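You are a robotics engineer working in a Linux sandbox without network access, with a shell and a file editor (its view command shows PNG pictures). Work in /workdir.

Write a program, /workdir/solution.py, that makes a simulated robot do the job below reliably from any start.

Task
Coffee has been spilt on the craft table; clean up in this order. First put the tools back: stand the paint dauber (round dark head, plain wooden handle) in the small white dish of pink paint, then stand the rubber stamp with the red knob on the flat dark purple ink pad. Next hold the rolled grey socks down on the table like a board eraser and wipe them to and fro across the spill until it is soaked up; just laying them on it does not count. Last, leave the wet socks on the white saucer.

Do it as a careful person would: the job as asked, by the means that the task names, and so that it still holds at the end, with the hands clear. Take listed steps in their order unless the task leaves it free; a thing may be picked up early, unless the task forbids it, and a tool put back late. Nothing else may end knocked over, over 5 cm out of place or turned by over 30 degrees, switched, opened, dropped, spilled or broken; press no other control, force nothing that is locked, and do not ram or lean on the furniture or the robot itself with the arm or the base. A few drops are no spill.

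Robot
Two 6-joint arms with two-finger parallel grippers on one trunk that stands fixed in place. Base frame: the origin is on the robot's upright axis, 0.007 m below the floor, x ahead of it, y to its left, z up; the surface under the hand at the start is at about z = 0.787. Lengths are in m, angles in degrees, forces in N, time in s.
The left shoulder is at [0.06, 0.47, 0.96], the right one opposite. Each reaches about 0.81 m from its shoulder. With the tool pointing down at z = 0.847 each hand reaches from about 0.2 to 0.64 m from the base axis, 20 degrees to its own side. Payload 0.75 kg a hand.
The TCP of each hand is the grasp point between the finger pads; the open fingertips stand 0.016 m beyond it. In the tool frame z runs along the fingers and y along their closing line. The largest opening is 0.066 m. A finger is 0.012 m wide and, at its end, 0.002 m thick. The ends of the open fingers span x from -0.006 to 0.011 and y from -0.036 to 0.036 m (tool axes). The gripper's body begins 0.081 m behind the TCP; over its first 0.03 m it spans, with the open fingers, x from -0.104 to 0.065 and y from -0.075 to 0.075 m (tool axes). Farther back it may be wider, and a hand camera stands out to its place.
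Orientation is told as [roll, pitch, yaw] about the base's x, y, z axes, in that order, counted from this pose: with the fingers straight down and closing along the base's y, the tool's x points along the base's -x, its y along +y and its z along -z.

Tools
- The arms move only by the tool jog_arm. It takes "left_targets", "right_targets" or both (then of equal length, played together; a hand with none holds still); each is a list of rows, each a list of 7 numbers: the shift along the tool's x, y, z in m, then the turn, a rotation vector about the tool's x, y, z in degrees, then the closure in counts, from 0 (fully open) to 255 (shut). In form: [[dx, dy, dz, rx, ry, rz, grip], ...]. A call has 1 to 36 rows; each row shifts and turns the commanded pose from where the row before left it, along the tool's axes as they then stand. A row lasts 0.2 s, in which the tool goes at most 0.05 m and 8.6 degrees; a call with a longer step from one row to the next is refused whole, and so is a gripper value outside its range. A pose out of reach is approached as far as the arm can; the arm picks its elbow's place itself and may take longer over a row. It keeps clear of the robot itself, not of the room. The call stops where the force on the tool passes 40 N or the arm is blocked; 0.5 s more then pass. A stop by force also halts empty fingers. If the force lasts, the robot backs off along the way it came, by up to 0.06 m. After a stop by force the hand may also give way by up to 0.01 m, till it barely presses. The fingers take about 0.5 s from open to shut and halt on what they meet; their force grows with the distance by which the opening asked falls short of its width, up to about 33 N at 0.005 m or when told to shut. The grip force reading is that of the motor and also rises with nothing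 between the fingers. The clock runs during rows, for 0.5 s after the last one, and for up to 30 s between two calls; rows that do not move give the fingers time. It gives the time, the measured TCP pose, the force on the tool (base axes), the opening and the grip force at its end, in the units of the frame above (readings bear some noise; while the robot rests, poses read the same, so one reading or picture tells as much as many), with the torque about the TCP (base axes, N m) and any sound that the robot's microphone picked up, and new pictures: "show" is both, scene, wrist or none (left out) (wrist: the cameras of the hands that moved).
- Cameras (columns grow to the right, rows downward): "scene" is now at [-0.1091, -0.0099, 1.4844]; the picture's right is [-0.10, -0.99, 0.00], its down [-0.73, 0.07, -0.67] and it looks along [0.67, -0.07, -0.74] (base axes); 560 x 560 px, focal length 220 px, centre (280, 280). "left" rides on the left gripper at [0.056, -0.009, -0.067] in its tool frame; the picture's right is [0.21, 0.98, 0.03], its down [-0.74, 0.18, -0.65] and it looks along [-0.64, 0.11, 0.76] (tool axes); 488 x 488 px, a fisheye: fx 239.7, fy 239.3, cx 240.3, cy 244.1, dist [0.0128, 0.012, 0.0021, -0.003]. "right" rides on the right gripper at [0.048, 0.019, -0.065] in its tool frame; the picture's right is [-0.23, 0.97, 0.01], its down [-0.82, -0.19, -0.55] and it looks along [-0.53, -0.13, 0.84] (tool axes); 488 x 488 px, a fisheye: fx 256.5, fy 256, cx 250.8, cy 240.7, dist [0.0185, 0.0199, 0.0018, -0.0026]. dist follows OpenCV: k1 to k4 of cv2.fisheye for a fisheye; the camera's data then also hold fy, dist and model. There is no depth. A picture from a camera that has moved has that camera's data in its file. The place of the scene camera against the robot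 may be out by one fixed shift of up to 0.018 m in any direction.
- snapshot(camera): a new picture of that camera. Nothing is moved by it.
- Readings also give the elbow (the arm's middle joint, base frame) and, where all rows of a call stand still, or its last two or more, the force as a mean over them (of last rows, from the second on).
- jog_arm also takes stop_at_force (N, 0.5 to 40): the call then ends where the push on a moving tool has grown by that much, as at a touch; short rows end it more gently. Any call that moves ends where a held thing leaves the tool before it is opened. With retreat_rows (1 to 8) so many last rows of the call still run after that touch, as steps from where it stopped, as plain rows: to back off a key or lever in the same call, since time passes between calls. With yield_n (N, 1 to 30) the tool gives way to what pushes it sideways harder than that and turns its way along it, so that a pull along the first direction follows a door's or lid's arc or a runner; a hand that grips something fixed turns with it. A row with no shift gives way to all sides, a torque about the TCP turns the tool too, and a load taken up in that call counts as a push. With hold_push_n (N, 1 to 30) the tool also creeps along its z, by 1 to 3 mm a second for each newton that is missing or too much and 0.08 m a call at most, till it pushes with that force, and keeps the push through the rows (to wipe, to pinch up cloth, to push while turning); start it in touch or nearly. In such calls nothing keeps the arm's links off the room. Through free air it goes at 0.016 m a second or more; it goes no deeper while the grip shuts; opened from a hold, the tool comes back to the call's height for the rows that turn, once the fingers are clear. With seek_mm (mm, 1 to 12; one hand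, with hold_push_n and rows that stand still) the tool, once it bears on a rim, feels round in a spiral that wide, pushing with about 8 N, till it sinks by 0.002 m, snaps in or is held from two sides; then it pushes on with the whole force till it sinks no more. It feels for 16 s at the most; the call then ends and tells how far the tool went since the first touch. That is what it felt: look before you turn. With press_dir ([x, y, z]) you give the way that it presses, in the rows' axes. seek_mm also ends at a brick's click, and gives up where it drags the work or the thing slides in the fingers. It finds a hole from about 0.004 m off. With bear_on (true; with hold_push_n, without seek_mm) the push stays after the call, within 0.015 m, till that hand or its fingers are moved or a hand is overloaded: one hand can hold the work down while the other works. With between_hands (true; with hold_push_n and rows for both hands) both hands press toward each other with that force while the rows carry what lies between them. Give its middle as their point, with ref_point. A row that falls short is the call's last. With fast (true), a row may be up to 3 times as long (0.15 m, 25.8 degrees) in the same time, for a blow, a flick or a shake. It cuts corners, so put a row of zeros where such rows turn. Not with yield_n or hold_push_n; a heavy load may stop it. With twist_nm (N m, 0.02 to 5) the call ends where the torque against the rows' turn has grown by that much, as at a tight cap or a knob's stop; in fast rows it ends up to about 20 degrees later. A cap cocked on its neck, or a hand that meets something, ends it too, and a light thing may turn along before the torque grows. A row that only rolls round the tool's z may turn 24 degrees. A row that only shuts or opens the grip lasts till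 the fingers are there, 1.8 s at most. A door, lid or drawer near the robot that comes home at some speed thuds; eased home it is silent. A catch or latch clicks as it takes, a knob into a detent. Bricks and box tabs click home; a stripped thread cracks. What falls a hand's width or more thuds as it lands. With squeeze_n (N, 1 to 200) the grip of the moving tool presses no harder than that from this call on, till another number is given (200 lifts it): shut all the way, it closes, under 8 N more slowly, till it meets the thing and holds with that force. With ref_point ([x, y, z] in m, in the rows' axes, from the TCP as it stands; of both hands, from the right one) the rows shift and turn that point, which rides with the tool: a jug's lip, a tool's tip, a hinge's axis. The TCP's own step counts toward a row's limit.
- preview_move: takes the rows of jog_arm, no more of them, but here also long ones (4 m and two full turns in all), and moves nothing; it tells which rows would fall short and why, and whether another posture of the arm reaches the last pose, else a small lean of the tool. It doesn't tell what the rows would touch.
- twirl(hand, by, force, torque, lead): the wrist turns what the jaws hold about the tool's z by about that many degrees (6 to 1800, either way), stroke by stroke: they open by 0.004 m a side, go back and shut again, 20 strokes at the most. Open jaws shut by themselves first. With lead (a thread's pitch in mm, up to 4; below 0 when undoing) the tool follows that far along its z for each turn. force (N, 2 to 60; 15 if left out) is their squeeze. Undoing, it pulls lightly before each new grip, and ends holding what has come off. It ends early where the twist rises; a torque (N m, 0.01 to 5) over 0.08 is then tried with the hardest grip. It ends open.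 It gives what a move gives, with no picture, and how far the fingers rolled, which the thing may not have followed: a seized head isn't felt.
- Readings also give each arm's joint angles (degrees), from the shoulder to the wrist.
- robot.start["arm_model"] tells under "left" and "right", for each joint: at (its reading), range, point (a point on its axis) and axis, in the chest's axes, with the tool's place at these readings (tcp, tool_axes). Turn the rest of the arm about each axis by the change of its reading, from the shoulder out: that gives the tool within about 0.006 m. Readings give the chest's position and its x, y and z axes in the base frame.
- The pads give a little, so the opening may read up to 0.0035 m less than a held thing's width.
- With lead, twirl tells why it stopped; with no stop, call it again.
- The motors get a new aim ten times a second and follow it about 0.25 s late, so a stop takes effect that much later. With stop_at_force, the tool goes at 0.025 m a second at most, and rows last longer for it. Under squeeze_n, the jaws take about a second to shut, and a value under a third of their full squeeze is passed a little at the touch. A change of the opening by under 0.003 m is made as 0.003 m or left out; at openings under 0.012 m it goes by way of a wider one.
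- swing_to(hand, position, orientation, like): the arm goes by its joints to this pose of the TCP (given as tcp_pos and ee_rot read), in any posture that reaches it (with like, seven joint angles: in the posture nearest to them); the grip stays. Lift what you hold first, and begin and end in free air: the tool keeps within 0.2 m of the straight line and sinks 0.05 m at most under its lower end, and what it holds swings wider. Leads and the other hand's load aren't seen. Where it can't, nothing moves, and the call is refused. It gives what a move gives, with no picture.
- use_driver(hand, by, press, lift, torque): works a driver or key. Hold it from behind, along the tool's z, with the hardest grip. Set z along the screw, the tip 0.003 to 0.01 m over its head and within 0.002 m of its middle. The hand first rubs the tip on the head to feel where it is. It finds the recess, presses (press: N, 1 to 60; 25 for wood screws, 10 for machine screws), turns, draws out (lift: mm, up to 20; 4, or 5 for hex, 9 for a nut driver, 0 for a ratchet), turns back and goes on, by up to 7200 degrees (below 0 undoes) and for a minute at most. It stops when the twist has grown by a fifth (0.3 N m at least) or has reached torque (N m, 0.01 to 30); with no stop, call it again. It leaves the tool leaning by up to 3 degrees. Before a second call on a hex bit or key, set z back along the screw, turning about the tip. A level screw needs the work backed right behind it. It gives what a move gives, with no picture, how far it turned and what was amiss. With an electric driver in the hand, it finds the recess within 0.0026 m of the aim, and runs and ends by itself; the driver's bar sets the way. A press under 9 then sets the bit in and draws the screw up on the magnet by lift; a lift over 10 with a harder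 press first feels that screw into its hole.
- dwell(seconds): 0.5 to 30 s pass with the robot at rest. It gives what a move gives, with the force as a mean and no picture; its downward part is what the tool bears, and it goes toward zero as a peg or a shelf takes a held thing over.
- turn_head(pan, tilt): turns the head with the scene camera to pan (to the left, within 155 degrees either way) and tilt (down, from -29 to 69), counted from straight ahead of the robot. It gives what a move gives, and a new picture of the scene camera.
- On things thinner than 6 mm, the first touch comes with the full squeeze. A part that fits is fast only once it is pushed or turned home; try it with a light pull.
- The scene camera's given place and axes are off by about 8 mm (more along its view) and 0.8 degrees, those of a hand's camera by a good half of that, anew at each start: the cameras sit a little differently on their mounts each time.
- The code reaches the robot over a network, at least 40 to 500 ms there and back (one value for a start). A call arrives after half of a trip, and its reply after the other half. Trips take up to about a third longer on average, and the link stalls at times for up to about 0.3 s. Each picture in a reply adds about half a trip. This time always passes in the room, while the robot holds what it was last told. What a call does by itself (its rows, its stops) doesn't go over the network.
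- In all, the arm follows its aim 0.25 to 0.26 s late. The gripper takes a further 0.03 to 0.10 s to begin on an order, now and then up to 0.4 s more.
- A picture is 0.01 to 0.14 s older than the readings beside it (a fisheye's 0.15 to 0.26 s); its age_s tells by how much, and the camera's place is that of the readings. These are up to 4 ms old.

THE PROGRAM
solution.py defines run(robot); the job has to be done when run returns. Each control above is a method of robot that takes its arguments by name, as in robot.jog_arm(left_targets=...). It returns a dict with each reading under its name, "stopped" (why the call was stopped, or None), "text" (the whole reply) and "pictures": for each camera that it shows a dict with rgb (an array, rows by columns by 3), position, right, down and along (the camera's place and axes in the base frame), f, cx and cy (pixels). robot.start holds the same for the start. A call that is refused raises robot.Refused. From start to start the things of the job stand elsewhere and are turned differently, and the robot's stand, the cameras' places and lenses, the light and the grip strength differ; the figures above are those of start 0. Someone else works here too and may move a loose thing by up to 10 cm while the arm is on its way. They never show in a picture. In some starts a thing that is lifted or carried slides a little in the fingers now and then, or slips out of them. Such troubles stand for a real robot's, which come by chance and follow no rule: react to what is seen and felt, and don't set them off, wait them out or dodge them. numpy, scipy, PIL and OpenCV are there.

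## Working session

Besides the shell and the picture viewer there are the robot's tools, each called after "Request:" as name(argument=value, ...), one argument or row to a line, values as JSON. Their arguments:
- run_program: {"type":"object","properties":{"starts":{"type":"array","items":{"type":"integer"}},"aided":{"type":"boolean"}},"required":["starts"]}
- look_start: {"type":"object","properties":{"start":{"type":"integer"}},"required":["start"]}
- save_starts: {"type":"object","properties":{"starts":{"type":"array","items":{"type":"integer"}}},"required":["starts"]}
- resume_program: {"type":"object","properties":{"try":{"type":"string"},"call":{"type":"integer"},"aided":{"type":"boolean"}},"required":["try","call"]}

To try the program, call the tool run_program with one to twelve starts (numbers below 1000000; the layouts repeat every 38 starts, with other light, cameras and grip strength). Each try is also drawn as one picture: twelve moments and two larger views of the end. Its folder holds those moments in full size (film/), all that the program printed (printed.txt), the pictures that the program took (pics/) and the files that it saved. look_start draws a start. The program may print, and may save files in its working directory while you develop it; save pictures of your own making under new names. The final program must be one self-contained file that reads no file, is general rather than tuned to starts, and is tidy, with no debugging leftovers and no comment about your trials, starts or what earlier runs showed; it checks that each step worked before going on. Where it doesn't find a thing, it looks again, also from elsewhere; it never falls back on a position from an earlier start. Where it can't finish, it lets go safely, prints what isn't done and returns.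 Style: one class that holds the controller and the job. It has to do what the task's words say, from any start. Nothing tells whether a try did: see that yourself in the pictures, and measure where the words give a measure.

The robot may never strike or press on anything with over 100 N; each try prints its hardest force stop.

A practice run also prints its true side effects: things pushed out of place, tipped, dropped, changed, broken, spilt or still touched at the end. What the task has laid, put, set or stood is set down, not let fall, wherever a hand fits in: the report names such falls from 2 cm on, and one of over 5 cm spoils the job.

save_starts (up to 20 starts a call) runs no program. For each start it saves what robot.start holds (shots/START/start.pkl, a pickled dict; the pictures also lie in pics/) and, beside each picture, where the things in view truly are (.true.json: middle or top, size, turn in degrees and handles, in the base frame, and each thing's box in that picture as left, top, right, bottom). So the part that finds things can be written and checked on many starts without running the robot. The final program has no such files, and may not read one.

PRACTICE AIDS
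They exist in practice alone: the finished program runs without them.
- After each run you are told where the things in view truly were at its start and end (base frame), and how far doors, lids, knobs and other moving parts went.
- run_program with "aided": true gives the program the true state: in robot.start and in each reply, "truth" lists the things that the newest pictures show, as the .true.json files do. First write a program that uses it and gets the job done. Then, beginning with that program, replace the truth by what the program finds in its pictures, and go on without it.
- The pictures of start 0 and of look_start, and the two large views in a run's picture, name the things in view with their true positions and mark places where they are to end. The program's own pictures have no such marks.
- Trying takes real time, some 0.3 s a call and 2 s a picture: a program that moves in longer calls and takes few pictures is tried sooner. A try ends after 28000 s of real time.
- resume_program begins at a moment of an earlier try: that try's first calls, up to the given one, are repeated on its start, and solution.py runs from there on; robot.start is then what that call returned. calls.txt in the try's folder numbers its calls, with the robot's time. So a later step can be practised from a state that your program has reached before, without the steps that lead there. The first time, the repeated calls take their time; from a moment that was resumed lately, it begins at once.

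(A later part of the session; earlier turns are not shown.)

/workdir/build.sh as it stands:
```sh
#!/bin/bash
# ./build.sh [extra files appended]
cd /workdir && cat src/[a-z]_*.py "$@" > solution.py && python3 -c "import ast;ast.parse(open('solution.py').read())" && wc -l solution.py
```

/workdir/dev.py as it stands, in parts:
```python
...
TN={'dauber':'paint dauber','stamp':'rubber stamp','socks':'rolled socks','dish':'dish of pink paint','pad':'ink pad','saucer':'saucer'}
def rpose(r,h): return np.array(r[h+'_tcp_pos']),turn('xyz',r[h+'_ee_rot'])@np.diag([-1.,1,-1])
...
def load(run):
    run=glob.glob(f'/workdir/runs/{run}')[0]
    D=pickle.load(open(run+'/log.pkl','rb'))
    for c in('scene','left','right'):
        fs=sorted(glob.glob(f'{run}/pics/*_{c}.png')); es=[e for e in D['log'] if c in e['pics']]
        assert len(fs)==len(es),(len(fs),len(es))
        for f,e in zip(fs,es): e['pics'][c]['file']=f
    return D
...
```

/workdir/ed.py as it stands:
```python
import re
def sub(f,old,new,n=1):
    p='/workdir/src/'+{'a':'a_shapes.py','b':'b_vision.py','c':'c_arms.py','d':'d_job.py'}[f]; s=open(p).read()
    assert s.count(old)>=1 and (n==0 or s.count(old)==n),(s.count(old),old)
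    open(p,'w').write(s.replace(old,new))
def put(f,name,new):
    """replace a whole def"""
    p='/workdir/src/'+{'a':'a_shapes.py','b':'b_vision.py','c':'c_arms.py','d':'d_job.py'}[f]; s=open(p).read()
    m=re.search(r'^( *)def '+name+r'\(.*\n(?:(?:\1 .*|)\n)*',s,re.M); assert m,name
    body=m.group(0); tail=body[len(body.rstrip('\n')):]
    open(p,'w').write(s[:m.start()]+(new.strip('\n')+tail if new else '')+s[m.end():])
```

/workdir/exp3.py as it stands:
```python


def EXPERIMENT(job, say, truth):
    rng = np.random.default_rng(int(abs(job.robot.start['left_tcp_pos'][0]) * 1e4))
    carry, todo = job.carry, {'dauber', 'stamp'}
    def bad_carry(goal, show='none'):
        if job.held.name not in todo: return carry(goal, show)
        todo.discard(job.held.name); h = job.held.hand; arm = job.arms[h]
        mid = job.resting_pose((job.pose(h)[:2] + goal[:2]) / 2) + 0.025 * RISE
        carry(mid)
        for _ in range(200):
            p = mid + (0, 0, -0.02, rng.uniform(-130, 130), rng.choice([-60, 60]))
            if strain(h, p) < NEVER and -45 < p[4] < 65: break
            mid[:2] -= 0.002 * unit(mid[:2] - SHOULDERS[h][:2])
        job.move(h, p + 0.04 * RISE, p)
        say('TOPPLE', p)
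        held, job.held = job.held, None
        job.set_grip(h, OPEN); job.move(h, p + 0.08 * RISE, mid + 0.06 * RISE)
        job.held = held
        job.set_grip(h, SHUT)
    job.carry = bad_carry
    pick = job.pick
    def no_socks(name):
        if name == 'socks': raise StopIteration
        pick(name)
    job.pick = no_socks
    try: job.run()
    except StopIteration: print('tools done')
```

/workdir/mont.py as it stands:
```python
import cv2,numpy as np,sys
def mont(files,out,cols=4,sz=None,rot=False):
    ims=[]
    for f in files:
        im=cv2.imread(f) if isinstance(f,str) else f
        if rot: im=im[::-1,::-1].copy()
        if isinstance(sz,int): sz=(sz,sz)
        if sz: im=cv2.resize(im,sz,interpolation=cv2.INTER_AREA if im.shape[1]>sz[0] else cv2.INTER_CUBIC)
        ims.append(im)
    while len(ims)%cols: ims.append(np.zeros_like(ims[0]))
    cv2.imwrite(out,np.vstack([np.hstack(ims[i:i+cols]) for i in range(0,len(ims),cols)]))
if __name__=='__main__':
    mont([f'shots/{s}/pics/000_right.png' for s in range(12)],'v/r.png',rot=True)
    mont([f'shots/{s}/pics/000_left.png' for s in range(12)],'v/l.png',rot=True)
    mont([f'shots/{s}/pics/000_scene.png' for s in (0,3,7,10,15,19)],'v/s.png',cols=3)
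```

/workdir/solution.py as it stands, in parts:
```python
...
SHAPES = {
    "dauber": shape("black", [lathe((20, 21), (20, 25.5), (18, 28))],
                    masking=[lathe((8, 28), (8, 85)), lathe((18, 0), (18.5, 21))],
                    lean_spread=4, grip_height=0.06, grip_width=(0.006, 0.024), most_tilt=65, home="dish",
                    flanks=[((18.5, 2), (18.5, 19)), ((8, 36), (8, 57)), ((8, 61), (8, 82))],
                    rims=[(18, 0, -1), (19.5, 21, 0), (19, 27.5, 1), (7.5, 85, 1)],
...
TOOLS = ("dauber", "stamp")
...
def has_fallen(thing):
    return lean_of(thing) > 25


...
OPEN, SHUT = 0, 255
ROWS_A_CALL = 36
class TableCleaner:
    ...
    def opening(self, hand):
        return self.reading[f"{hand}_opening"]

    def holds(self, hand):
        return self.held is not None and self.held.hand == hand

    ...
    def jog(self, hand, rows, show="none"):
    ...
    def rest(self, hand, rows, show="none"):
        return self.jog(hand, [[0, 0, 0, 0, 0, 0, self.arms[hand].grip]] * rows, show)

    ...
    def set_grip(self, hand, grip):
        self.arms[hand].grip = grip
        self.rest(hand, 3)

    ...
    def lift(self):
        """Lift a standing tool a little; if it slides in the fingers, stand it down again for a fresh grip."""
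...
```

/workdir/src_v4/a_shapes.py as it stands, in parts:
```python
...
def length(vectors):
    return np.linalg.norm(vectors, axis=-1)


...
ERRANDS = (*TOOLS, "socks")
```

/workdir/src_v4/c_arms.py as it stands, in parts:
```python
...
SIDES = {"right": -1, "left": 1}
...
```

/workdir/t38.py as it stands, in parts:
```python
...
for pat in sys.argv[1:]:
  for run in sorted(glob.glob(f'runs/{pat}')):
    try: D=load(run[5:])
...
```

```bash
cd /workdir && cat > t40.py <<'E'
# in-hand motion of held things between calls, while clear of the table
from dev import *
import os
for run in sorted(glob.glob('runs/0[0-2]*')):
    if not os.path.exists(run+'/log.pkl') or int(run[5:8])<int(sys.argv[1]): continue
    L=pickle.load(open(run+'/log.pkl','rb')); L=L['log'] if isinstance(L,dict) else L
    L=[(i,e) for i,e in enumerate(L) if 'right_tcp_pos' in e['r']]
    for h in SIDES:
        for (i,a),(j,b) in zip(L,L[1:]):
            if not all(.005<e['r'][h+'_opening']<.05 and e['r'][h+'_finger_force']>5 for e in(a,b)): continue
            for n in ERRANDS:
                ta,tb=a['truth'][TN[n]],b['truth'][TN[n]]
                (pa,Ra),(pb,Rb)=rpose(a['r'],h),rpose(b['r'],h)
                u,v=(ta['centre']-pa)@Ra,(tb['centre']-pb)@Rb
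                if length(u)<.05 and length(v)<.07 and ta['centre']!=tb['centre'] and ta['tilt']<20 and (length(u-v)>.005 and n!='socks' or abs(a['r'][h+'_opening']-b['r'][h+'_opening'])>.0012):
                    print(run[5:],j,n,(u*1000).round(),(v*1000).round(),'tilt',ta['tilt'],tb['tilt'],'op',a['r'][h+'_opening'],b['r'][h+'_opening'],'foot',ta['foot_top_z'][0],tb['foot_top_z'][0],'moved',round(length(pa-pb)*1000))
E
python t40.py 8 | grep -v "^01[457]"
```

```text
008_start14 29 stamp [ 8. -9.  8.] [ 10. -14.   9.] tilt 1 3 op 0.024 0.024 foot 0.801 0.83 moved 254
008_start17 28 dauber [17. 10. -3.] [16. 14. -9.] tilt 1 8 op 0.0104 0.0104 foot 0.801 0.838 moved 364
008_start17 29 dauber [16. 14. -9.] [17. 15. -2.] tilt 8 6 op 0.0104 0.0104 foot 0.838 0.845 moved 146
008_start17 33 dauber [17. 14. -2.] [23. 16. -2.] tilt 5 5 op 0.0104 0.0104 foot 0.847 0.837 moved 5
008_start19 10 dauber [17. 11. -4.] [12.  9.  2.] tilt 1 4 op 0.0112 0.0112 foot 0.796 0.828 moved 113
008_start19 11 dauber [12.  9.  2.] [22.  6. -2.] tilt 4 8 op 0.0112 0.0112 foot 0.828 0.792 moved 438
008_start19 13 dauber [22.  6. -2.] [18. 11. -2.] tilt 8 8 op 0.0112 0.0112 foot 0.792 0.79 moved 305
008_start19 47 stamp [3. 5. 8.] [-2.  7.  9.] tilt 3 3 op 0.0236 0.0236 foot 0.847 0.805 moved 206
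008_start51 10 dauber [15. -3.  5.] [24. -3. 21.] tilt 1 7 op 0.0125 0.0109 foot 0.772 0.785 moved 34
008_start51 11 dauber [24. -3. 21.] [27. -9. 24.] tilt 7 9 op 0.0109 0.0109 foot 0.785 0.79 moved 177
008_start51 29 stamp [ 13. -10.  16.] [ 20. -10.  12.] tilt 1 5 op 0.0248 0.0251 foot 0.793 0.82 moved 254
008_start7 34 dauber [23.  1.  6.] [14. -2.  5.] tilt 2 7 op 0.0102 0.0102 foot 0.795 0.841 moved 302
008_start7 54 stamp [ 8.  1. 12.] [ 8. -5. 14.] tilt 0 3 op 0.0239 0.0239 foot 0.847 0.831 moved 257
011_start16 29 stamp [ 9. -3. 10.] [11. -6. 13.] tilt 2 3 op 0.0248 0.0248 foot 0.839 0.792 moved 180
011_start17 27 dauber [15. 10. -2.] [13. 14. -8.] tilt 1 7 op 0.0112 0.0112 foot 0.804 0.84 moved 352
011_start47 28 stamp [1. 5. 7.] [-2.  7.  9.] tilt 0 4 op 0.0246 0.0246 foot 0.789 0.793 moved 283
011_start53 11 dauber [18.  7.  9.] [17.  8.  2.] tilt 5 3 op 0.011 0.011 foot 0.826 0.799 moved 454
011_start53 13 dauber [17.  8.  2.] [18.  4.  9.] tilt 3 5 op 0.011 0.0108 foot 0.799 0.789 moved 465
011_start88 28 stamp [ 7. -2.  9.] [7. 3. 8.] tilt 3 3 op 0.0247 0.0247 foot 0.804 0.829 moved 373
012_start42 28 stamp [13.  0. 14.] [12.  2. 18.] tilt 2 8 op 0.0257 0.0262 foot 0.791 0.823 moved 326
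012_start48 28 stamp [ 9. -5. 18.] [ 12. -10.  15.] tilt 1 3 op 0.0244 0.0244 foot 0.811 0.837 moved 349
012_start53 28 stamp [10.  5. 14.] [ 8.  5. 10.] tilt 2 4 op 0.0238 0.0226 foot 0.829 0.825 moved 366
012_start85 10 dauber [16.  9. -1.] [9. 7. 2.] tilt 1 5 op 0.0113 0.0113 foot 0.81 0.817 moved 94
012_start85 46 stamp [12.  9.  9.] [10. 12. 13.] tilt 0 1 op 0.0241 0.0241 foot 0.789 0.828 moved 238
012_start95 10 dauber [17. 11. -5.] [12. 10.  1.] tilt 2 4 op 0.0114 0.0114 foot 0.797 0.826 moved 117
012_start95 28 stamp [ 2.  4. 13.] [-3.  7. 15.] tilt 0 3 op 0.0252 0.0252 foot 0.848 0.8 moved 261
012_start95 44 stamp [ 4. -2. 11.] [ 7.  2. 10.] tilt 1 3 op 0.0249 0.0249 foot 0.801 0.844 moved 411
013_start54 46 stamp [11.  3.  9.] [ 8.  5. 11.] tilt 0 2 op 0.0245 0.0245 foot 0.795 0.839 moved 249
013_start83 16 dauber [16.  0.  6.] [14. -5.  9.] tilt 5 3 op 0.0116 0.0114 foot 0.823 0.828 moved 200
013_start83 36 stamp [ 5.  0. 10.] [ 6. -6. 13.] tilt 0 3 op 0.0236 0.0236 foot 0.8 0.837 moved 261
013_start85 28 stamp [3. 5. 8.] [-1.  8. 11.] tilt 2 5 op 0.0247 0.0247 foot 0.788 0.791 moved 288
013_start86 28 stamp [ 7. -4. 16.] [ 10. -10.  14.] tilt 1 3 op 0.0245 0.0242 foot 0.812 0.836 moved 344
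013_start9 28 stamp [4. 4. 6.] [1. 8. 8.] tilt 1 5 op 0.0244 0.0244 foot 0.786 0.792 moved 280
016_start20 11 dauber [18.  0.  8.] [12. -0.  7.] tilt 1 6 op 0.0117 0.0117 foot 0.8 0.832 moved 219
016_start22 10 dauber [16. -4. -4.] [ 18. -11.   3.] tilt 2 5 op 0.0106 0.0106 foot 0.815 0.81 moved 134
016_start25 30 stamp [19. -0.  8.] [11.  2.  8.] tilt 1 5 op 0.0248 0.0248 foot 0.788 0.825 moved 309
018_start116 31 stamp [ 1. 13.  4.] [13. 14. 17.] tilt 1 2 op 0.0246 0.0244 foot 0.843 0.816 moved 364
018_start118 9 dauber [15.  2.  7.] [21.  3. 25.] tilt 1 6 op 0.0115 0.0112 foot 0.774 0.774 moved 21
018_start121 14 dauber [21. -3.  8.] [10. -4.  2.] tilt 0 6 op 0.011 0.011 foot 0.819 0.838 moved 204
018_start127 29 stamp [ 6. -7.  0.] [ 12. -11.   6.] tilt 2 2 op 0.0242 0.0242 foot 0.799 0.824 moved 260
018_start128 28 stamp [  9. -13.  13.] [ 13. -12.   9.] tilt 1 1 op 0.0243 0.0243 foot 0.798 0.832 moved 255
019_start118 10 dauber [19.  3.  8.] [22.  2. 10.] tilt 3 8 op 0.0105 0.0088 foot 0.81 0.81 moved 210
019_start51 11 dauber [17. -3.  5.] [19. -9.  9.] tilt 1 2 op 0.0116 0.0116 foot 0.818 0.806 moved 174
019_start51 33 stamp [ 12. -11.  17.] [16. -9.  8.] tilt 1 4 op 0.0248 0.0248 foot 0.808 0.825 moved 253
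019_start53 12 dauber [21.  6.  9.] [20.  9.  2.] tilt 8 7 op 0.0104 0.0093 foot 0.825 0.817 moved 444
019_start53 14 dauber [20.  9.  2.] [22.  4.  9.] tilt 7 6 op 0.0093 0.0093 foot 0.817 0.808 moved 461
019_start53 59 stamp [11.  3. 16.] [ 8.  4. 12.] tilt 2 8 op 0.0239 0.0228 foot 0.835 0.826 moved 359
020_start57 10 dauber [16. 11. -3.] [27.  9. 15.] tilt 1 6 op 0.0117 0.0108 foot 0.814 0.806 moved 110
020_start57 35 stamp [6. 4. 9.] [-0.  4. 10.] tilt 0 8 op 0.0243 0.0236 foot 0.844 0.808 moved 217
020_start57 56 stamp [ 5. -1. 14.] [10.  1. 15.] tilt 0 3 op 0.0257 0.0257 foot 0.821 0.839 moved 309
020_start58 34 stamp [13. -4. 15.] [ 16. -10.  10.] tilt 1 10 op 0.0243 0.0234 foot 0.813 0.817 moved 306
020_start62 32 stamp [18.  5. 15.] [11.  8.  9.] tilt 0 4 op 0.0246 0.0246 foot 0.811 0.835 moved 324
```

```bash
cd /workdir && grep -l squeeze_n *.py runs/*/solution.py | head; cp -r src src_v5 && python - <<'E'
from ed import sub
sub('d','''    def jog(self, hand, rows, show="none"):
        while rows:
            batch, rows = rows[:ROWS_A_CALL], rows[ROWS_A_CALL:]
            self.reading = self.robot.jog_arm(**{f"{hand}_targets": batch}, show="none" if rows else show)''',
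'''    def jog(self, hand, rows, show="none", **options):
        while rows:
            batch, rows = rows[:ROWS_A_CALL], rows[ROWS_A_CALL:]
            self.reading = self.robot.jog_arm(**{f"{hand}_targets": batch}, show="none" if rows else show, **options)''')
sub('d','''            if self.holds(hand) and self.opening(hand) < SHAPES[self.held.name].grip_width[0]:''',
'''            if self.holds(hand) and ("left the tool" in str(stopped) or self.opening(hand) < SHAPES[self.held.name].grip_width[0]):''')
sub('d','''    def rest(self, hand, rows, show="none"):
        return self.jog(hand, [[0, 0, 0, 0, 0, 0, self.arms[hand].grip]] * rows, show)

''','')
sub('d','''    def set_grip(self, hand, grip):
        self.arms[hand].grip = grip
        self.rest(hand, 3)''','''    def set_grip(self, hand, grip, squeeze=FULL_SQUEEZE):
        self.arms[hand].grip = grip
        self.jog(hand, [[0, 0, 0, 0, 0, 0, grip]] * 3, squeeze_n=squeeze)''')
sub('d','''OPEN, SHUT = 0, 255
''','''OPEN, SHUT = 0, 255
# A light tool that hangs upright needs little force, and a hard squeeze would fling it away if it slipped.
GENTLE_SQUEEZE, FULL_SQUEEZE = 10, 200
''')
sub('d','''        self.set_grip(hand, SHUT)
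''','''        hangs = name in TOOLS and not has_fallen(thing)
        self.set_grip(hand, SHUT, GENTLE_SQUEEZE if hangs else FULL_SQUEEZE)
''')
sub('d','''        if name in TOOLS and not has_fallen(thing):
            self.lift()''','''        if hangs:
            self.lift()''')
E
grep -n "self.rest\|\.rest(" src/*.py exp3.py debug_tail.py; awk 'length>130' src/*.py
cat > exp4.py <<'E'


def EXPERIMENT(job, say, truth):
    global ERRANDS
    ERRANDS = TOOLS
    job.run()
E
./build.sh debug_tail.py exp4.py
```

```text
src/d_job.py:289:        self.carry(self.resting_pose((0.4, middle + 0.29 * SIDES[hand])) + CARRY_GAP * RISE)
src/d_job.py:614:        pose = self.resting_pose(shoulder + 0.48 * unit(self.pose(self.held.hand)[:2] - shoulder))
            if self.holds(hand) and ("left the tool" in str(stopped) or self.opening(hand) < SHAPES[self.held.name].grip_width[0]):
1530 solution.py
```

Request:
run_program(
  starts=[59,118,53,57],
  aided=true,
)

```text
start 59: the program ran to its end; ended at 172 s after 72 calls; force stops 0; side effects: none; picture: runs/021_start59/film.png
truly, at the start (base frame, m): paint dauber middle [0.606, -0.1, 0.825], turned 14.0 degrees; dish of pink paint middle [0.566, 0.064, 0.795], turned 33.0 degrees; rubber stamp middle [0.503, -0.089, 0.819], turned -87.0 degrees; ink pad middle [0.484, 0.15, 0.791], turned 82.0 degrees; rolled socks middle [0.442, -0.446, 0.808], turned -155.0 degrees; saucer middle [0.334, 0.189, 0.793], turned 104.0 degrees; ticket in a laminating pouch middle [0.563, 0.206, 0.783], turned -176.0 degrees; label maker z key middle [0.561, -0.279, 0.822], slid to -0.0 (shut 0.0, open 0.003); label maker a key middle [0.577, -0.263, 0.822], slid to -0.0 (shut 0.0, open 0.003); label maker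 clear button middle [0.551, -0.319, 0.822], slid to -0.0 (shut 0.0, open 0.003); label maker x key middle [0.568, -0.296, 0.822], slid to -0.0 (shut 0.0, open 0.003); badge blank with its print middle [0.552, 0.34, 0.785], turned 151.0 degrees; label maker power switch middle [0.639, -0.234, 0.825], slid to 0.0 (shut 0.0, open 0.014); label maker print button middle [0.581, -0.393, 0.822], slid to -0.0 (shut 0.0, open 0.003); label maker middle [0.662, -0.347, 0.8], turned -68.0 degrees; badge blank with its print middle [0.519, 0.43, 0.785], turned 172.0 degrees
truly, at the end (base frame, m): paint dauber middle [0.562, 0.065, 0.83], turned 87.0 degrees; dish of pink paint middle [0.566, 0.064, 0.795], turned 33.0 degrees; rubber stamp middle [0.485, 0.157, 0.835], turned -13.0 degrees; ink pad middle [0.484, 0.15, 0.791], turned 82.0 degrees; rolled socks middle [0.442, -0.446, 0.808], turned -155.0 degrees; saucer middle [0.334, 0.189, 0.793], turned 104.0 degrees; plywood door sign middle [0.348, 0.621, 0.789], turned -86.0 degrees; badge blank with its print middle [0.519, 0.43, 0.785], turned 172.0 degrees; coaster with a transfer middle [0.51, 0.593, 0.785], turned -83.0 degrees; label maker print button middle [0.581, -0.393, 0.822], slid to -0.0 (shut 0.0, open 0.003); badge blank with its print middle [0.585, 0.483, 0.785], turned -165.0 degrees; label maker n key middle [0.595, -0.362, 0.822], slid to -0.0 (shut 0.0, open 0.003); label maker b key middle [0.588, -0.346, 0.822], slid to -0.0 (shut 0.0, open 0.003); label maker m key middle [0.602, -0.379, 0.822], slid to -0.0 (shut 0.0, open 0.003); badge blank with its print middle [0.552, 0.34, 0.785], turned 151.0 degrees; label maker h key middle [0.611, -0.346, 0.822], slid to -0.0 (shut 0.0, open 0.003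)
truly, parts that move: label maker z key slides from 0 (shut) to 3 (open) mm: -0 at the start, -0 to -0 on the way, -0 at the end; label maker a key slides from 0 (shut) to 3 (open) mm: -0 at the start, -0 to -0 on the way, -0 at the end; label maker clear button slides from 0 (shut) to 3 (open) mm: -0 at the start, -0 to -0 on the way, -0 at the end; label maker x key slides from 0 (shut) to 3 (open) mm: -0 at the start, -0 to -0 on the way, -0 at the end; label maker power switch slides from 0 (shut) to 14 (open) mm: 0 at the start, 0 to 0 on the way, 0 at the end; label maker print button slides from 0 (shut) to 3 (open) mm: -0 at the start, -0 to -0 on the way, -0 at the end; label maker q key slides from 0 (shut) to 3 (open) mm: -0 at the start, -0 to -0 on the way, -0 at the end; label maker w key slides from 0 (shut) to 3 (open) mm: -0 at the start, -0 to -0 on the way, -0 at the end
Not done: the coffee not soaked up

start 118: the program ran to its end; ended at 137 s after 68 calls; force stops 0; side effects: none; picture: runs/021_start118/film.png
truly, at the start (base frame, m): paint dauber middle [0.44, -0.21, 0.816], turned 173.0 degrees; dish of pink paint middle [0.494, -0.004, 0.786], turned 6.0 degrees; rubber stamp middle [0.533, -0.166, 0.81], turned -118.0 degrees; ink pad middle [0.417, 0.14, 0.781], turned 98.0 degrees; rolled socks middle [0.301, -0.474, 0.799], turned 62.0 degrees; saucer middle [0.299, 0.053, 0.784], turned -110.0 degrees; label maker print button middle [0.469, -0.385, 0.813], slid to -0.0 (shut 0.0, open 0.003); label maker m key middle [0.487, -0.402, 0.813], slid to -0.0 (shut 0.0, open 0.003); label maker n key middle [0.502, -0.391, 0.813], slid to -0.0 (shut 0.0, open 0.003); label maker l key middle [0.478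, -0.435, 0.813], slid to -0.0 (shut 0.0, open 0.003); label maker k key middle [0.493, -0.424, 0.813], slid to -0.0 (shut 0.0, open 0.003); label maker b key middle [0.516, -0.38, 0.813], slid to -0.0 (shut 0.0, open 0.003); label maker j key middle [0.507, -0.413, 0.813], slid to -0.0 (shut 0.0, open 0.003); label maker clear button middle [0.533, -0.338, 0.813], slid to -0.0 (shut 0.0, open 0.003); label maker v key middle [0.531, -0.369, 0.813], slid to -0.0 (shut 0.0, open 0.003); label maker p key middle [0.484, -0.457, 0.813], slid to -0.0 (shut 0.0, open 0.003)
truly, at the end (base frame, m): paint dauber middle [0.49, -0.011, 0.821], turned 127.0 degrees; dish of pink paint middle [0.494, -0.004, 0.786], turned 6.0 degrees; rubber stamp middle [0.427, 0.14, 0.825], turned -60.0 degrees; ink pad middle [0.417, 0.14, 0.781], turned 98.0 degrees; rolled socks middle [0.301, -0.474, 0.799], turned 62.0 degrees; saucer middle [0.299, 0.053, 0.784], turned -110.0 degrees; label maker l key middle [0.478, -0.435, 0.813], slid to -0.0 (shut 0.0, open 0.003); label maker p key middle [0.484, -0.457, 0.813], slid to -0.0 (shut 0.0, open 0.003); label maker print button middle [0.469, -0.385, 0.813], slid to -0.0 (shut 0.0, open 0.003); label maker k key middle [0.493, -0.424, 0.813], slid to -0.0 (shut 0.0, open 0.003); label maker o key middle [0.498, -0.446, 0.813], slid to -0.0 (shut 0.0, open 0.003); label maker m key middle [0.487, -0.402, 0.813], slid to -0.0 (shut 0.0, open 0.003); plywood door sign middle [0.337, 0.597, 0.78], turned -90.0 degrees; label maker i key middle [0.512, -0.435, 0.813], slid to -0.0 (shut 0.0, open 0.003); label maker j key middle [0.507, -0.413, 0.813], slid to -0.0 (shut 0.0, open 0.003); label maker n key middle [0.502, -0.391, 0.813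], slid to -0.0 (shut 0.0, open 0.003)
truly, parts that move: label maker print button slides from 0 (shut) to 3 (open) mm: -0 at the start, -0 to -0 on the way, -0 at the end; label maker m key slides from 0 (shut) to 3 (open) mm: -0 at the start, -0 to -0 on the way, -0 at the end; label maker n key slides from 0 (shut) to 3 (open) mm: -0 at the start, -0 to -0 on the way, -0 at the end; label maker l key slides from 0 (shut) to 3 (open) mm: -0 at the start, -0 to -0 on the way, -0 at the end; label maker k key slides from 0 (shut) to 3 (open) mm: -0 at the start, -0 to -0 on the way, -0 at the end; label maker b key slides from 0 (shut) to 3 (open) mm: -0 at the start, -0 to -0 on the way, -0 at the end; label maker j key slides from 0 (shut) to 3 (open) mm: -0 at the start, -0 to -0 on the way, -0 at the end; label maker clear button slides from 0 (shut) to 3 (open) mm: -0 at the start, -0 to -0 on the way, -0 at the end
dauber: it slid in the fingers
Not done: the coffee not soaked up

start 53: the program ran to its end; ended at 109 s after 52 calls; force stops 0; side effects: none; picture: runs/021_start53/film.png
truly, at the start (base frame, m): paint dauber middle [0.53, -0.077, 0.814], turned -141.0 degrees; dish of pink paint middle [0.571, 0.007, 0.783], turned 0.0 degrees; rubber stamp middle [0.516, -0.264, 0.807], turned -71.0 degrees; ink pad middle [0.384, 0.075, 0.779], turned -133.0 degrees; rolled socks middle [0.432, -0.296, 0.796], turned -121.0 degrees; saucer middle [0.317, 0.262, 0.78], turned 85.0 degrees; ticket in a laminating pouch middle [0.569, 0.173, 0.772], turned -176.0 degrees; badge blank with its print middle [0.514, 0.304, 0.774], turned 79.0 degrees; label maker q key middle [0.547, -0.334, 0.81], slid to -0.0 (shut 0.0,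 open 0.003); label maker w key middle [0.558, -0.349, 0.81], slid to -0.0 (shut 0.0, open 0.003); label maker power switch middle [0.589, -0.312, 0.813], slid to 0.0 (shut 0.0, open 0.014); label maker e key middle [0.568, -0.363, 0.81], slid to -0.0 (shut 0.0, open 0.003); badge blank with its print middle [0.574, 0.361, 0.774], turned 101.0 degrees; label maker middle [0.636, -0.416, 0.789], turned -55.0 degrees; badge blank with its print middle [0.6, 0.47, 0.774], turned -163.0 degrees; label tape cartridge middle [0.715, -0.383, 0.793], turned -55.0 degrees
truly, at the end (base frame, m): paint dauber middle [0.564, 0.007, 0.819], turned -168.0 degrees; dish of pink paint middle [0.571, 0.007, 0.783], turned 0.0 degrees; rubber stamp middle [0.383, 0.077, 0.822], turned -81.0 degrees; ink pad middle [0.384, 0.073, 0.779], turned -133.0 degrees; rolled socks middle [0.432, -0.296, 0.796], turned -121.0 degrees; saucer middle [0.317, 0.262, 0.78], turned 85.0 degrees; plywood door sign middle [0.351, 0.587, 0.777], turned -86.0 degrees; label maker clear button middle [0.522, -0.413, 0.81], slid to -0.0 (shut 0.0, open 0.003); label maker c key middle [0.544, -0.402, 0.81], slid to -0.0 (shut 0.0, open 0.003); label maker v key middle [0.554, -0.417, 0.81], slid to -0.0 (shut 0.0, open 0.003); label maker b key middle [0.564, -0.432, 0.81], slid to -0.0 (shut 0.0, open 0.003); label maker print button middle [0.568, -0.479, 0.81], slid to -0.0 (shut 0.0, open 0.003); label maker n key middle [0.575, -0.447, 0.81], slid to -0.0 (shut 0.0, open 0.003); coaster with a transfer middle [0.514, 0.56, 0.773], turned -83.0 degrees; label maker f key middle [0.566, -0.398, 0.81], slid to -0.0 (shut 0.0, open 0.003); label maker g key middle [0.576, -0.412, 0.81], slid to -0.0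 (shut 0.0, open 0.003)
truly, parts that move: label maker q key slides from 0 (shut) to 3 (open) mm: -0 at the start, -0 to -0 on the way, -0 at the end; label maker w key slides from 0 (shut) to 3 (open) mm: -0 at the start, -0 to -0 on the way, -0 at the end; label maker power switch slides from 0 (shut) to 14 (open) mm: 0 at the start, 0 to 0 on the way, 0 at the end; label maker e key slides from 0 (shut) to 3 (open) mm: -0 at the start, -0 to -0 on the way, -0 at the end; label maker a key slides from 0 (shut) to 3 (open) mm: -0 at the start, -0 to -0 on the way, -0 at the end; label maker s key slides from 0 (shut) to 3 (open) mm: -0 at the start, -0 to -0 on the way, -0 at the end; label maker z key slides from 0 (shut) to 3 (open) mm: -0 at the start, -0 to -0 on the way, -0 at the end; label maker d key slides from 0 (shut) to 3 (open) mm: -0 at the start, -0 to -0 on the way, -0 at the end
Not done: the coffee not soaked up

start 57: the program ran to its end; ended at 192 s after 78 calls; force stops 0; side effects: none; picture: runs/021_start57/film.png
truly, at the start (base frame, m): paint dauber middle [0.55, -0.087, 0.823], turned -121.0 degrees; dish of pink paint middle [0.578, 0.026, 0.793], turned -141.0 degrees; rubber stamp middle [0.538, -0.264, 0.817], turned 19.0 degrees; ink pad middle [0.473, 0.24, 0.789], turned -89.0 degrees; rolled socks middle [0.498, -0.213, 0.806], turned -63.0 degrees; saucer middle [0.379, 0.085, 0.79], turned 100.0 degrees; label maker z key middle [0.569, -0.344, 0.82], slid to -0.0 (shut 0.0, open 0.003); label maker clear button middle [0.556, -0.383, 0.82], slid to -0.0 (shut 0.0, open 0.003); label maker x key middle [0.574, -0.361, 0.82], slid to -0.0 (shut 0.0, open 0.003); label maker q key middle [0.605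, -0.315, 0.82], slid to -0.0 (shut 0.0, open 0.003); label maker c key middle [0.579, -0.379, 0.82], slid to -0.0 (shut 0.0, open 0.003); label maker d key middle [0.597, -0.364, 0.82], slid to -0.0 (shut 0.0, open 0.003); label maker v key middle [0.585, -0.396, 0.82], slid to -0.0 (shut 0.0, open 0.003); label maker f key middle [0.602, -0.381, 0.82], slid to -0.0 (shut 0.0, open 0.003); label maker b key middle [0.59, -0.413, 0.82], slid to -0.0 (shut 0.0, open 0.003); label maker power switch middle [0.651, -0.308, 0.823], slid to 0.0 (shut 0.0, open 0.014)
truly, at the end (base frame, m): paint dauber middle [0.577, 0.029, 0.827], turned -63.0 degrees; dish of pink paint middle [0.578, 0.026, 0.793], turned -141.0 degrees; rubber stamp middle [0.478, 0.246, 0.832], turned -171.0 degrees; ink pad middle [0.474, 0.241, 0.789], turned -89.0 degrees; rolled socks middle [0.498, -0.213, 0.806], turned -63.0 degrees; saucer middle [0.379, 0.085, 0.79], turned 100.0 degrees; plywood door sign middle [0.334, 0.604, 0.787], turned -83.0 degrees; coaster with a transfer middle [0.498, 0.583, 0.783], turned -80.0 degrees; label maker clear button middle [0.556, -0.383, 0.82], slid to -0.0 (shut 0.0, open 0.003); label maker print button middle [0.578, -0.459, 0.82], slid to -0.0 (shut 0.0, open 0.003); label maker v key middle [0.585, -0.396, 0.82], slid to -0.0 (shut 0.0, open 0.003); label maker b key middle [0.59, -0.413, 0.82], slid to -0.0 (shut 0.0, open 0.003); label maker c key middle [0.579, -0.379, 0.82], slid to -0.0 (shut 0.0, open 0.003); label maker n key middle [0.595, -0.431, 0.82], slid to -0.0 (shut 0.0, open 0.003); label maker x key middle [0.574, -0.361, 0.82], slid to -0.0 (shut 0.0, open 0.003); label maker m key middle [0.6, -0.448, 0.82], slid to -0.0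 (shut 0.0, open 0.003)
truly, parts that move: label maker z key slides from 0 (shut) to 3 (open) mm: -0 at the start, -0 to -0 on the way, -0 at the end; label maker clear button slides from 0 (shut) to 3 (open) mm: -0 at the start, -0 to -0 on the way, -0 at the end; label maker x key slides from 0 (shut) to 3 (open) mm: -0 at the start, -0 to -0 on the way, -0 at the end; label maker q key slides from 0 (shut) to 3 (open) mm: -0 at the start, -0 to -0 on the way, -0 at the end; label maker c key slides from 0 (shut) to 3 (open) mm: -0 at the start, -0 to -0 on the way, -0 at the end; label maker d key slides from 0 (shut) to 3 (open) mm: -0 at the start, -0 to -0 on the way, -0 at the end; label maker v key slides from 0 (shut) to 3 (open) mm: -0 at the start, -0 to -0 on the way, -0 at the end; label maker f key slides from 0 (shut) to 3 (open) mm: -0 at the start, -0 to -0 on the way, -0 at the end
Not done: the coffee not soaked up
```

```bash
cd /workdir && cat > t41.py <<'E'
# each hold of a tool: opening, force, in-hand place and lean at grip, mid and release
from dev import *
import os
for pat in sys.argv[1:]:
  for run in sorted(glob.glob(f'runs/{pat}')):
    L=pickle.load(open(run+'/log.pkl','rb'))['log']
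    L=[e for e in L if 'right_tcp_pos' in e['r']]
    for i in range(1,len(L)):
      for h in SIDES:
        a,b=L[i-1]['r'],L[i]['r']
        if a[h+'_opening']>.034 and b[h+'_opening']<a[h+'_opening']-.01 and .006<b[h+'_opening']<.03:
            n=min(TOOLS,key=lambda n:length(L[i]['truth'][TN[n]]['centre']-rpose(b,h)[0]))
            k=i
            while k<len(L)-1 and .005<L[k]['r'][h+'_opening']<.03: k+=1
            def st(j):
                t=L[j]['truth'][TN[n]]; p,R=rpose(L[j]['r'],h)
                return '%.1f/%.0fN %s %d°'%(L[j]['r'][h+'_opening']*1000,L[j]['r'][h+'_finger_force'],str(((t['centre']-p)@R*1000).round().astype(int)).replace('  ',' '),t['tilt'])
            print(run[5:],n[:3],h[0],round(-b[h+'_ee_rot'][1]),'|',st(i),'|',st(i+1),'|',st(max(k-7,i)),'|',st(k-1),'n',k-i)
E
python t41.py '021*' 020_start118 019_start53 020_start57
```

```text
021_start118 dau r 25 | 11.5/9N [16 2 7] 0° | 11.5/10N [21 2 36] 13° | 11.5/10N [21 2 36] 5° | 11.2/9N [22 1 35] 4° n 12
021_start118 dau r 30 | 10.7/9N [20 1 3] 1° | 10.7/9N [19 0 4] 1° | 10.7/9N [18 3 4] 3° | 9.7/12N [20 2 3] 2° n 15
021_start118 sta r 45 | 25.3/10N [13 3 7] 0° | 25.3/11N [13 3 7] 0° | 25.3/11N [12 5 9] 6° | 25.3/10N [13 5 8] 4° n 16
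021_start53 dau r 40 | 11.2/9N [22 8 12] 1° | 11.2/8N [22 7 12] 1° | 11.2/8N [20 8 9] 4° | 11.2/8N [21 8 7] 2° n 16
021_start53 sta r 25 | 24.5/9N [ 6 6 15] 1° | 24.5/8N [ 6 5 16] 1° | 24.5/9N [ 3 3 14] 6° | 23.8/8N [ 4 6 11] 0° n 17
021_start57 dau r 45 | 11.8/8N [17 11 -4] 0° | 11.8/8N [17 11 -4] 0° | 11.3/11N [34 7 14] 6° | 11.2/10N [35 8 13] 5° n 15
021_start57 sta r 15 | 24.5/8N [7 4 9] 1° | 24.5/8N [6 3 8] 1° | 24.5/8N [ 0 6 11] 5° | 22.6/8N [-2 8 0] 0° n 17
021_start57 sta l 30 | 26.5/8N [ 4 -1 16] 0° | 26.5/8N [ 4 -1 17] 0° | 26.3/8N [ 9 -1 16] 0° | 22.9/8N [3 0 1] 1° n 20
021_start59 dau r 35 | 12.1/8N [13 5 6] 0° | 12.1/8N [13 5 6] 0° | 12.1/8N [11 6 8] 3° | 12.1/8N [12 6 7] 1° n 15
021_start59 dau l 30 | 11.0/9N [18 0 6] 1° | 11.0/8N [17 -1 6] 1° | 11.0/9N [18 -2 5] 4° | 10.8/8N [19 -2 4] 2° n 15
021_start59 sta l 45 | 25.7/9N [ 9 -2 11] 0° | 25.7/9N [ 9 -2 11] 0° | 25.7/8N [13 0 10] 3° | 25.5/8N [13 0 8] 1° n 17
020_start118 dau r 25 | 11.5/22N [16 2 8] 1° | 11.2/22N [16 3 7] 2° | 11.2/22N [16 2 9] 5° | 11.2/22N [16 2 8] 3° n 15
020_start118 sta r 45 | 25.0/22N [13 1 10] 0° | 25.0/22N [12 0 11] 0° | 25.0/22N [11 3 10] 2° | 25.0/22N [11 3 9] 0° n 15
019_start53 dau r 40 | 10.8/27N [23 8 13] 0° | 10.8/27N [23 7 13] 1° | 9.3/27N [23 5 8] 6° | 9.3/27N [23 4 9] 5° n 17
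019_start53 dau l 40 | 11.4/27N [19 1 6] 1° | 11.4/27N [18 0 6] 1° | 11.4/27N [19 0 6] 1° | 11.2/27N [19 0 5] 0° n 16
019_start53 sta r 25 | 23.9/27N [10 6 15] 2° | 23.9/27N [10 5 16] 2° | 22.8/27N [ 7 2 11] 4° | 22.6/28N [ 8 3 10] 3° n 16
020_start57 dau r 45 | 11.7/27N [16 12 -4] 1° | 11.7/27N [16 11 -3] 1° | 10.8/26N [27 8 16] 6° | 10.8/27N [28 9 14] 5° n 14
020_start57 sta r 15 | 24.3/27N [ 6 4 10] 0° | 24.3/27N [ 6 3 10] 0° | 23.6/27N [ 0 4 10] 9° | 23.5/27N [0 4 8] 6° n 14
020_start57 sta l 35 | 25.7/27N [ 4 -1 14] 0° | 25.7/27N [ 5 -1 14] 1° | 25.7/27N [11 1 14] 3° | 25.6/27N [12 1 14] 1° n 16
```

```bash
cd /workdir && python - <<'E'
from ed import sub
sub('d','''# A light tool that hangs upright needs little force, and a hard squeeze would fling it away if it slipped.
GENTLE_SQUEEZE, FULL_SQUEEZE = 10, 200
''','''# The light, round dauber needs little force while it hangs upright; a hard squeeze could fling it away if it slipped.
GENTLE_SQUEEZE, FULL_SQUEEZE = 11, 200
''')
sub('d','''GENTLE_SQUEEZE if hangs else FULL_SQUEEZE''','''GENTLE_SQUEEZE if hangs and name == "dauber" else FULL_SQUEEZE''')
sub('d','''            if self.holds(hand) and ("left the tool" in str(stopped) or self.opening(hand) < SHAPES[self.held.name].grip_width[0]):''',
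'''            if self.holds(hand) and self.has_slipped_out():''')
sub('d','''    def take_up_pose(self, hand):''','''    def has_slipped_out(self):
        return "left the tool" in self.reading["text"] or self.opening(self.held.hand) < SHAPES[self.held.name].grip_width[0]

    def take_up_pose(self, hand):''')
E
awk 'length>130' src/*.py; ./build.sh debug_tail.py
```

```text
1527 solution.py
```

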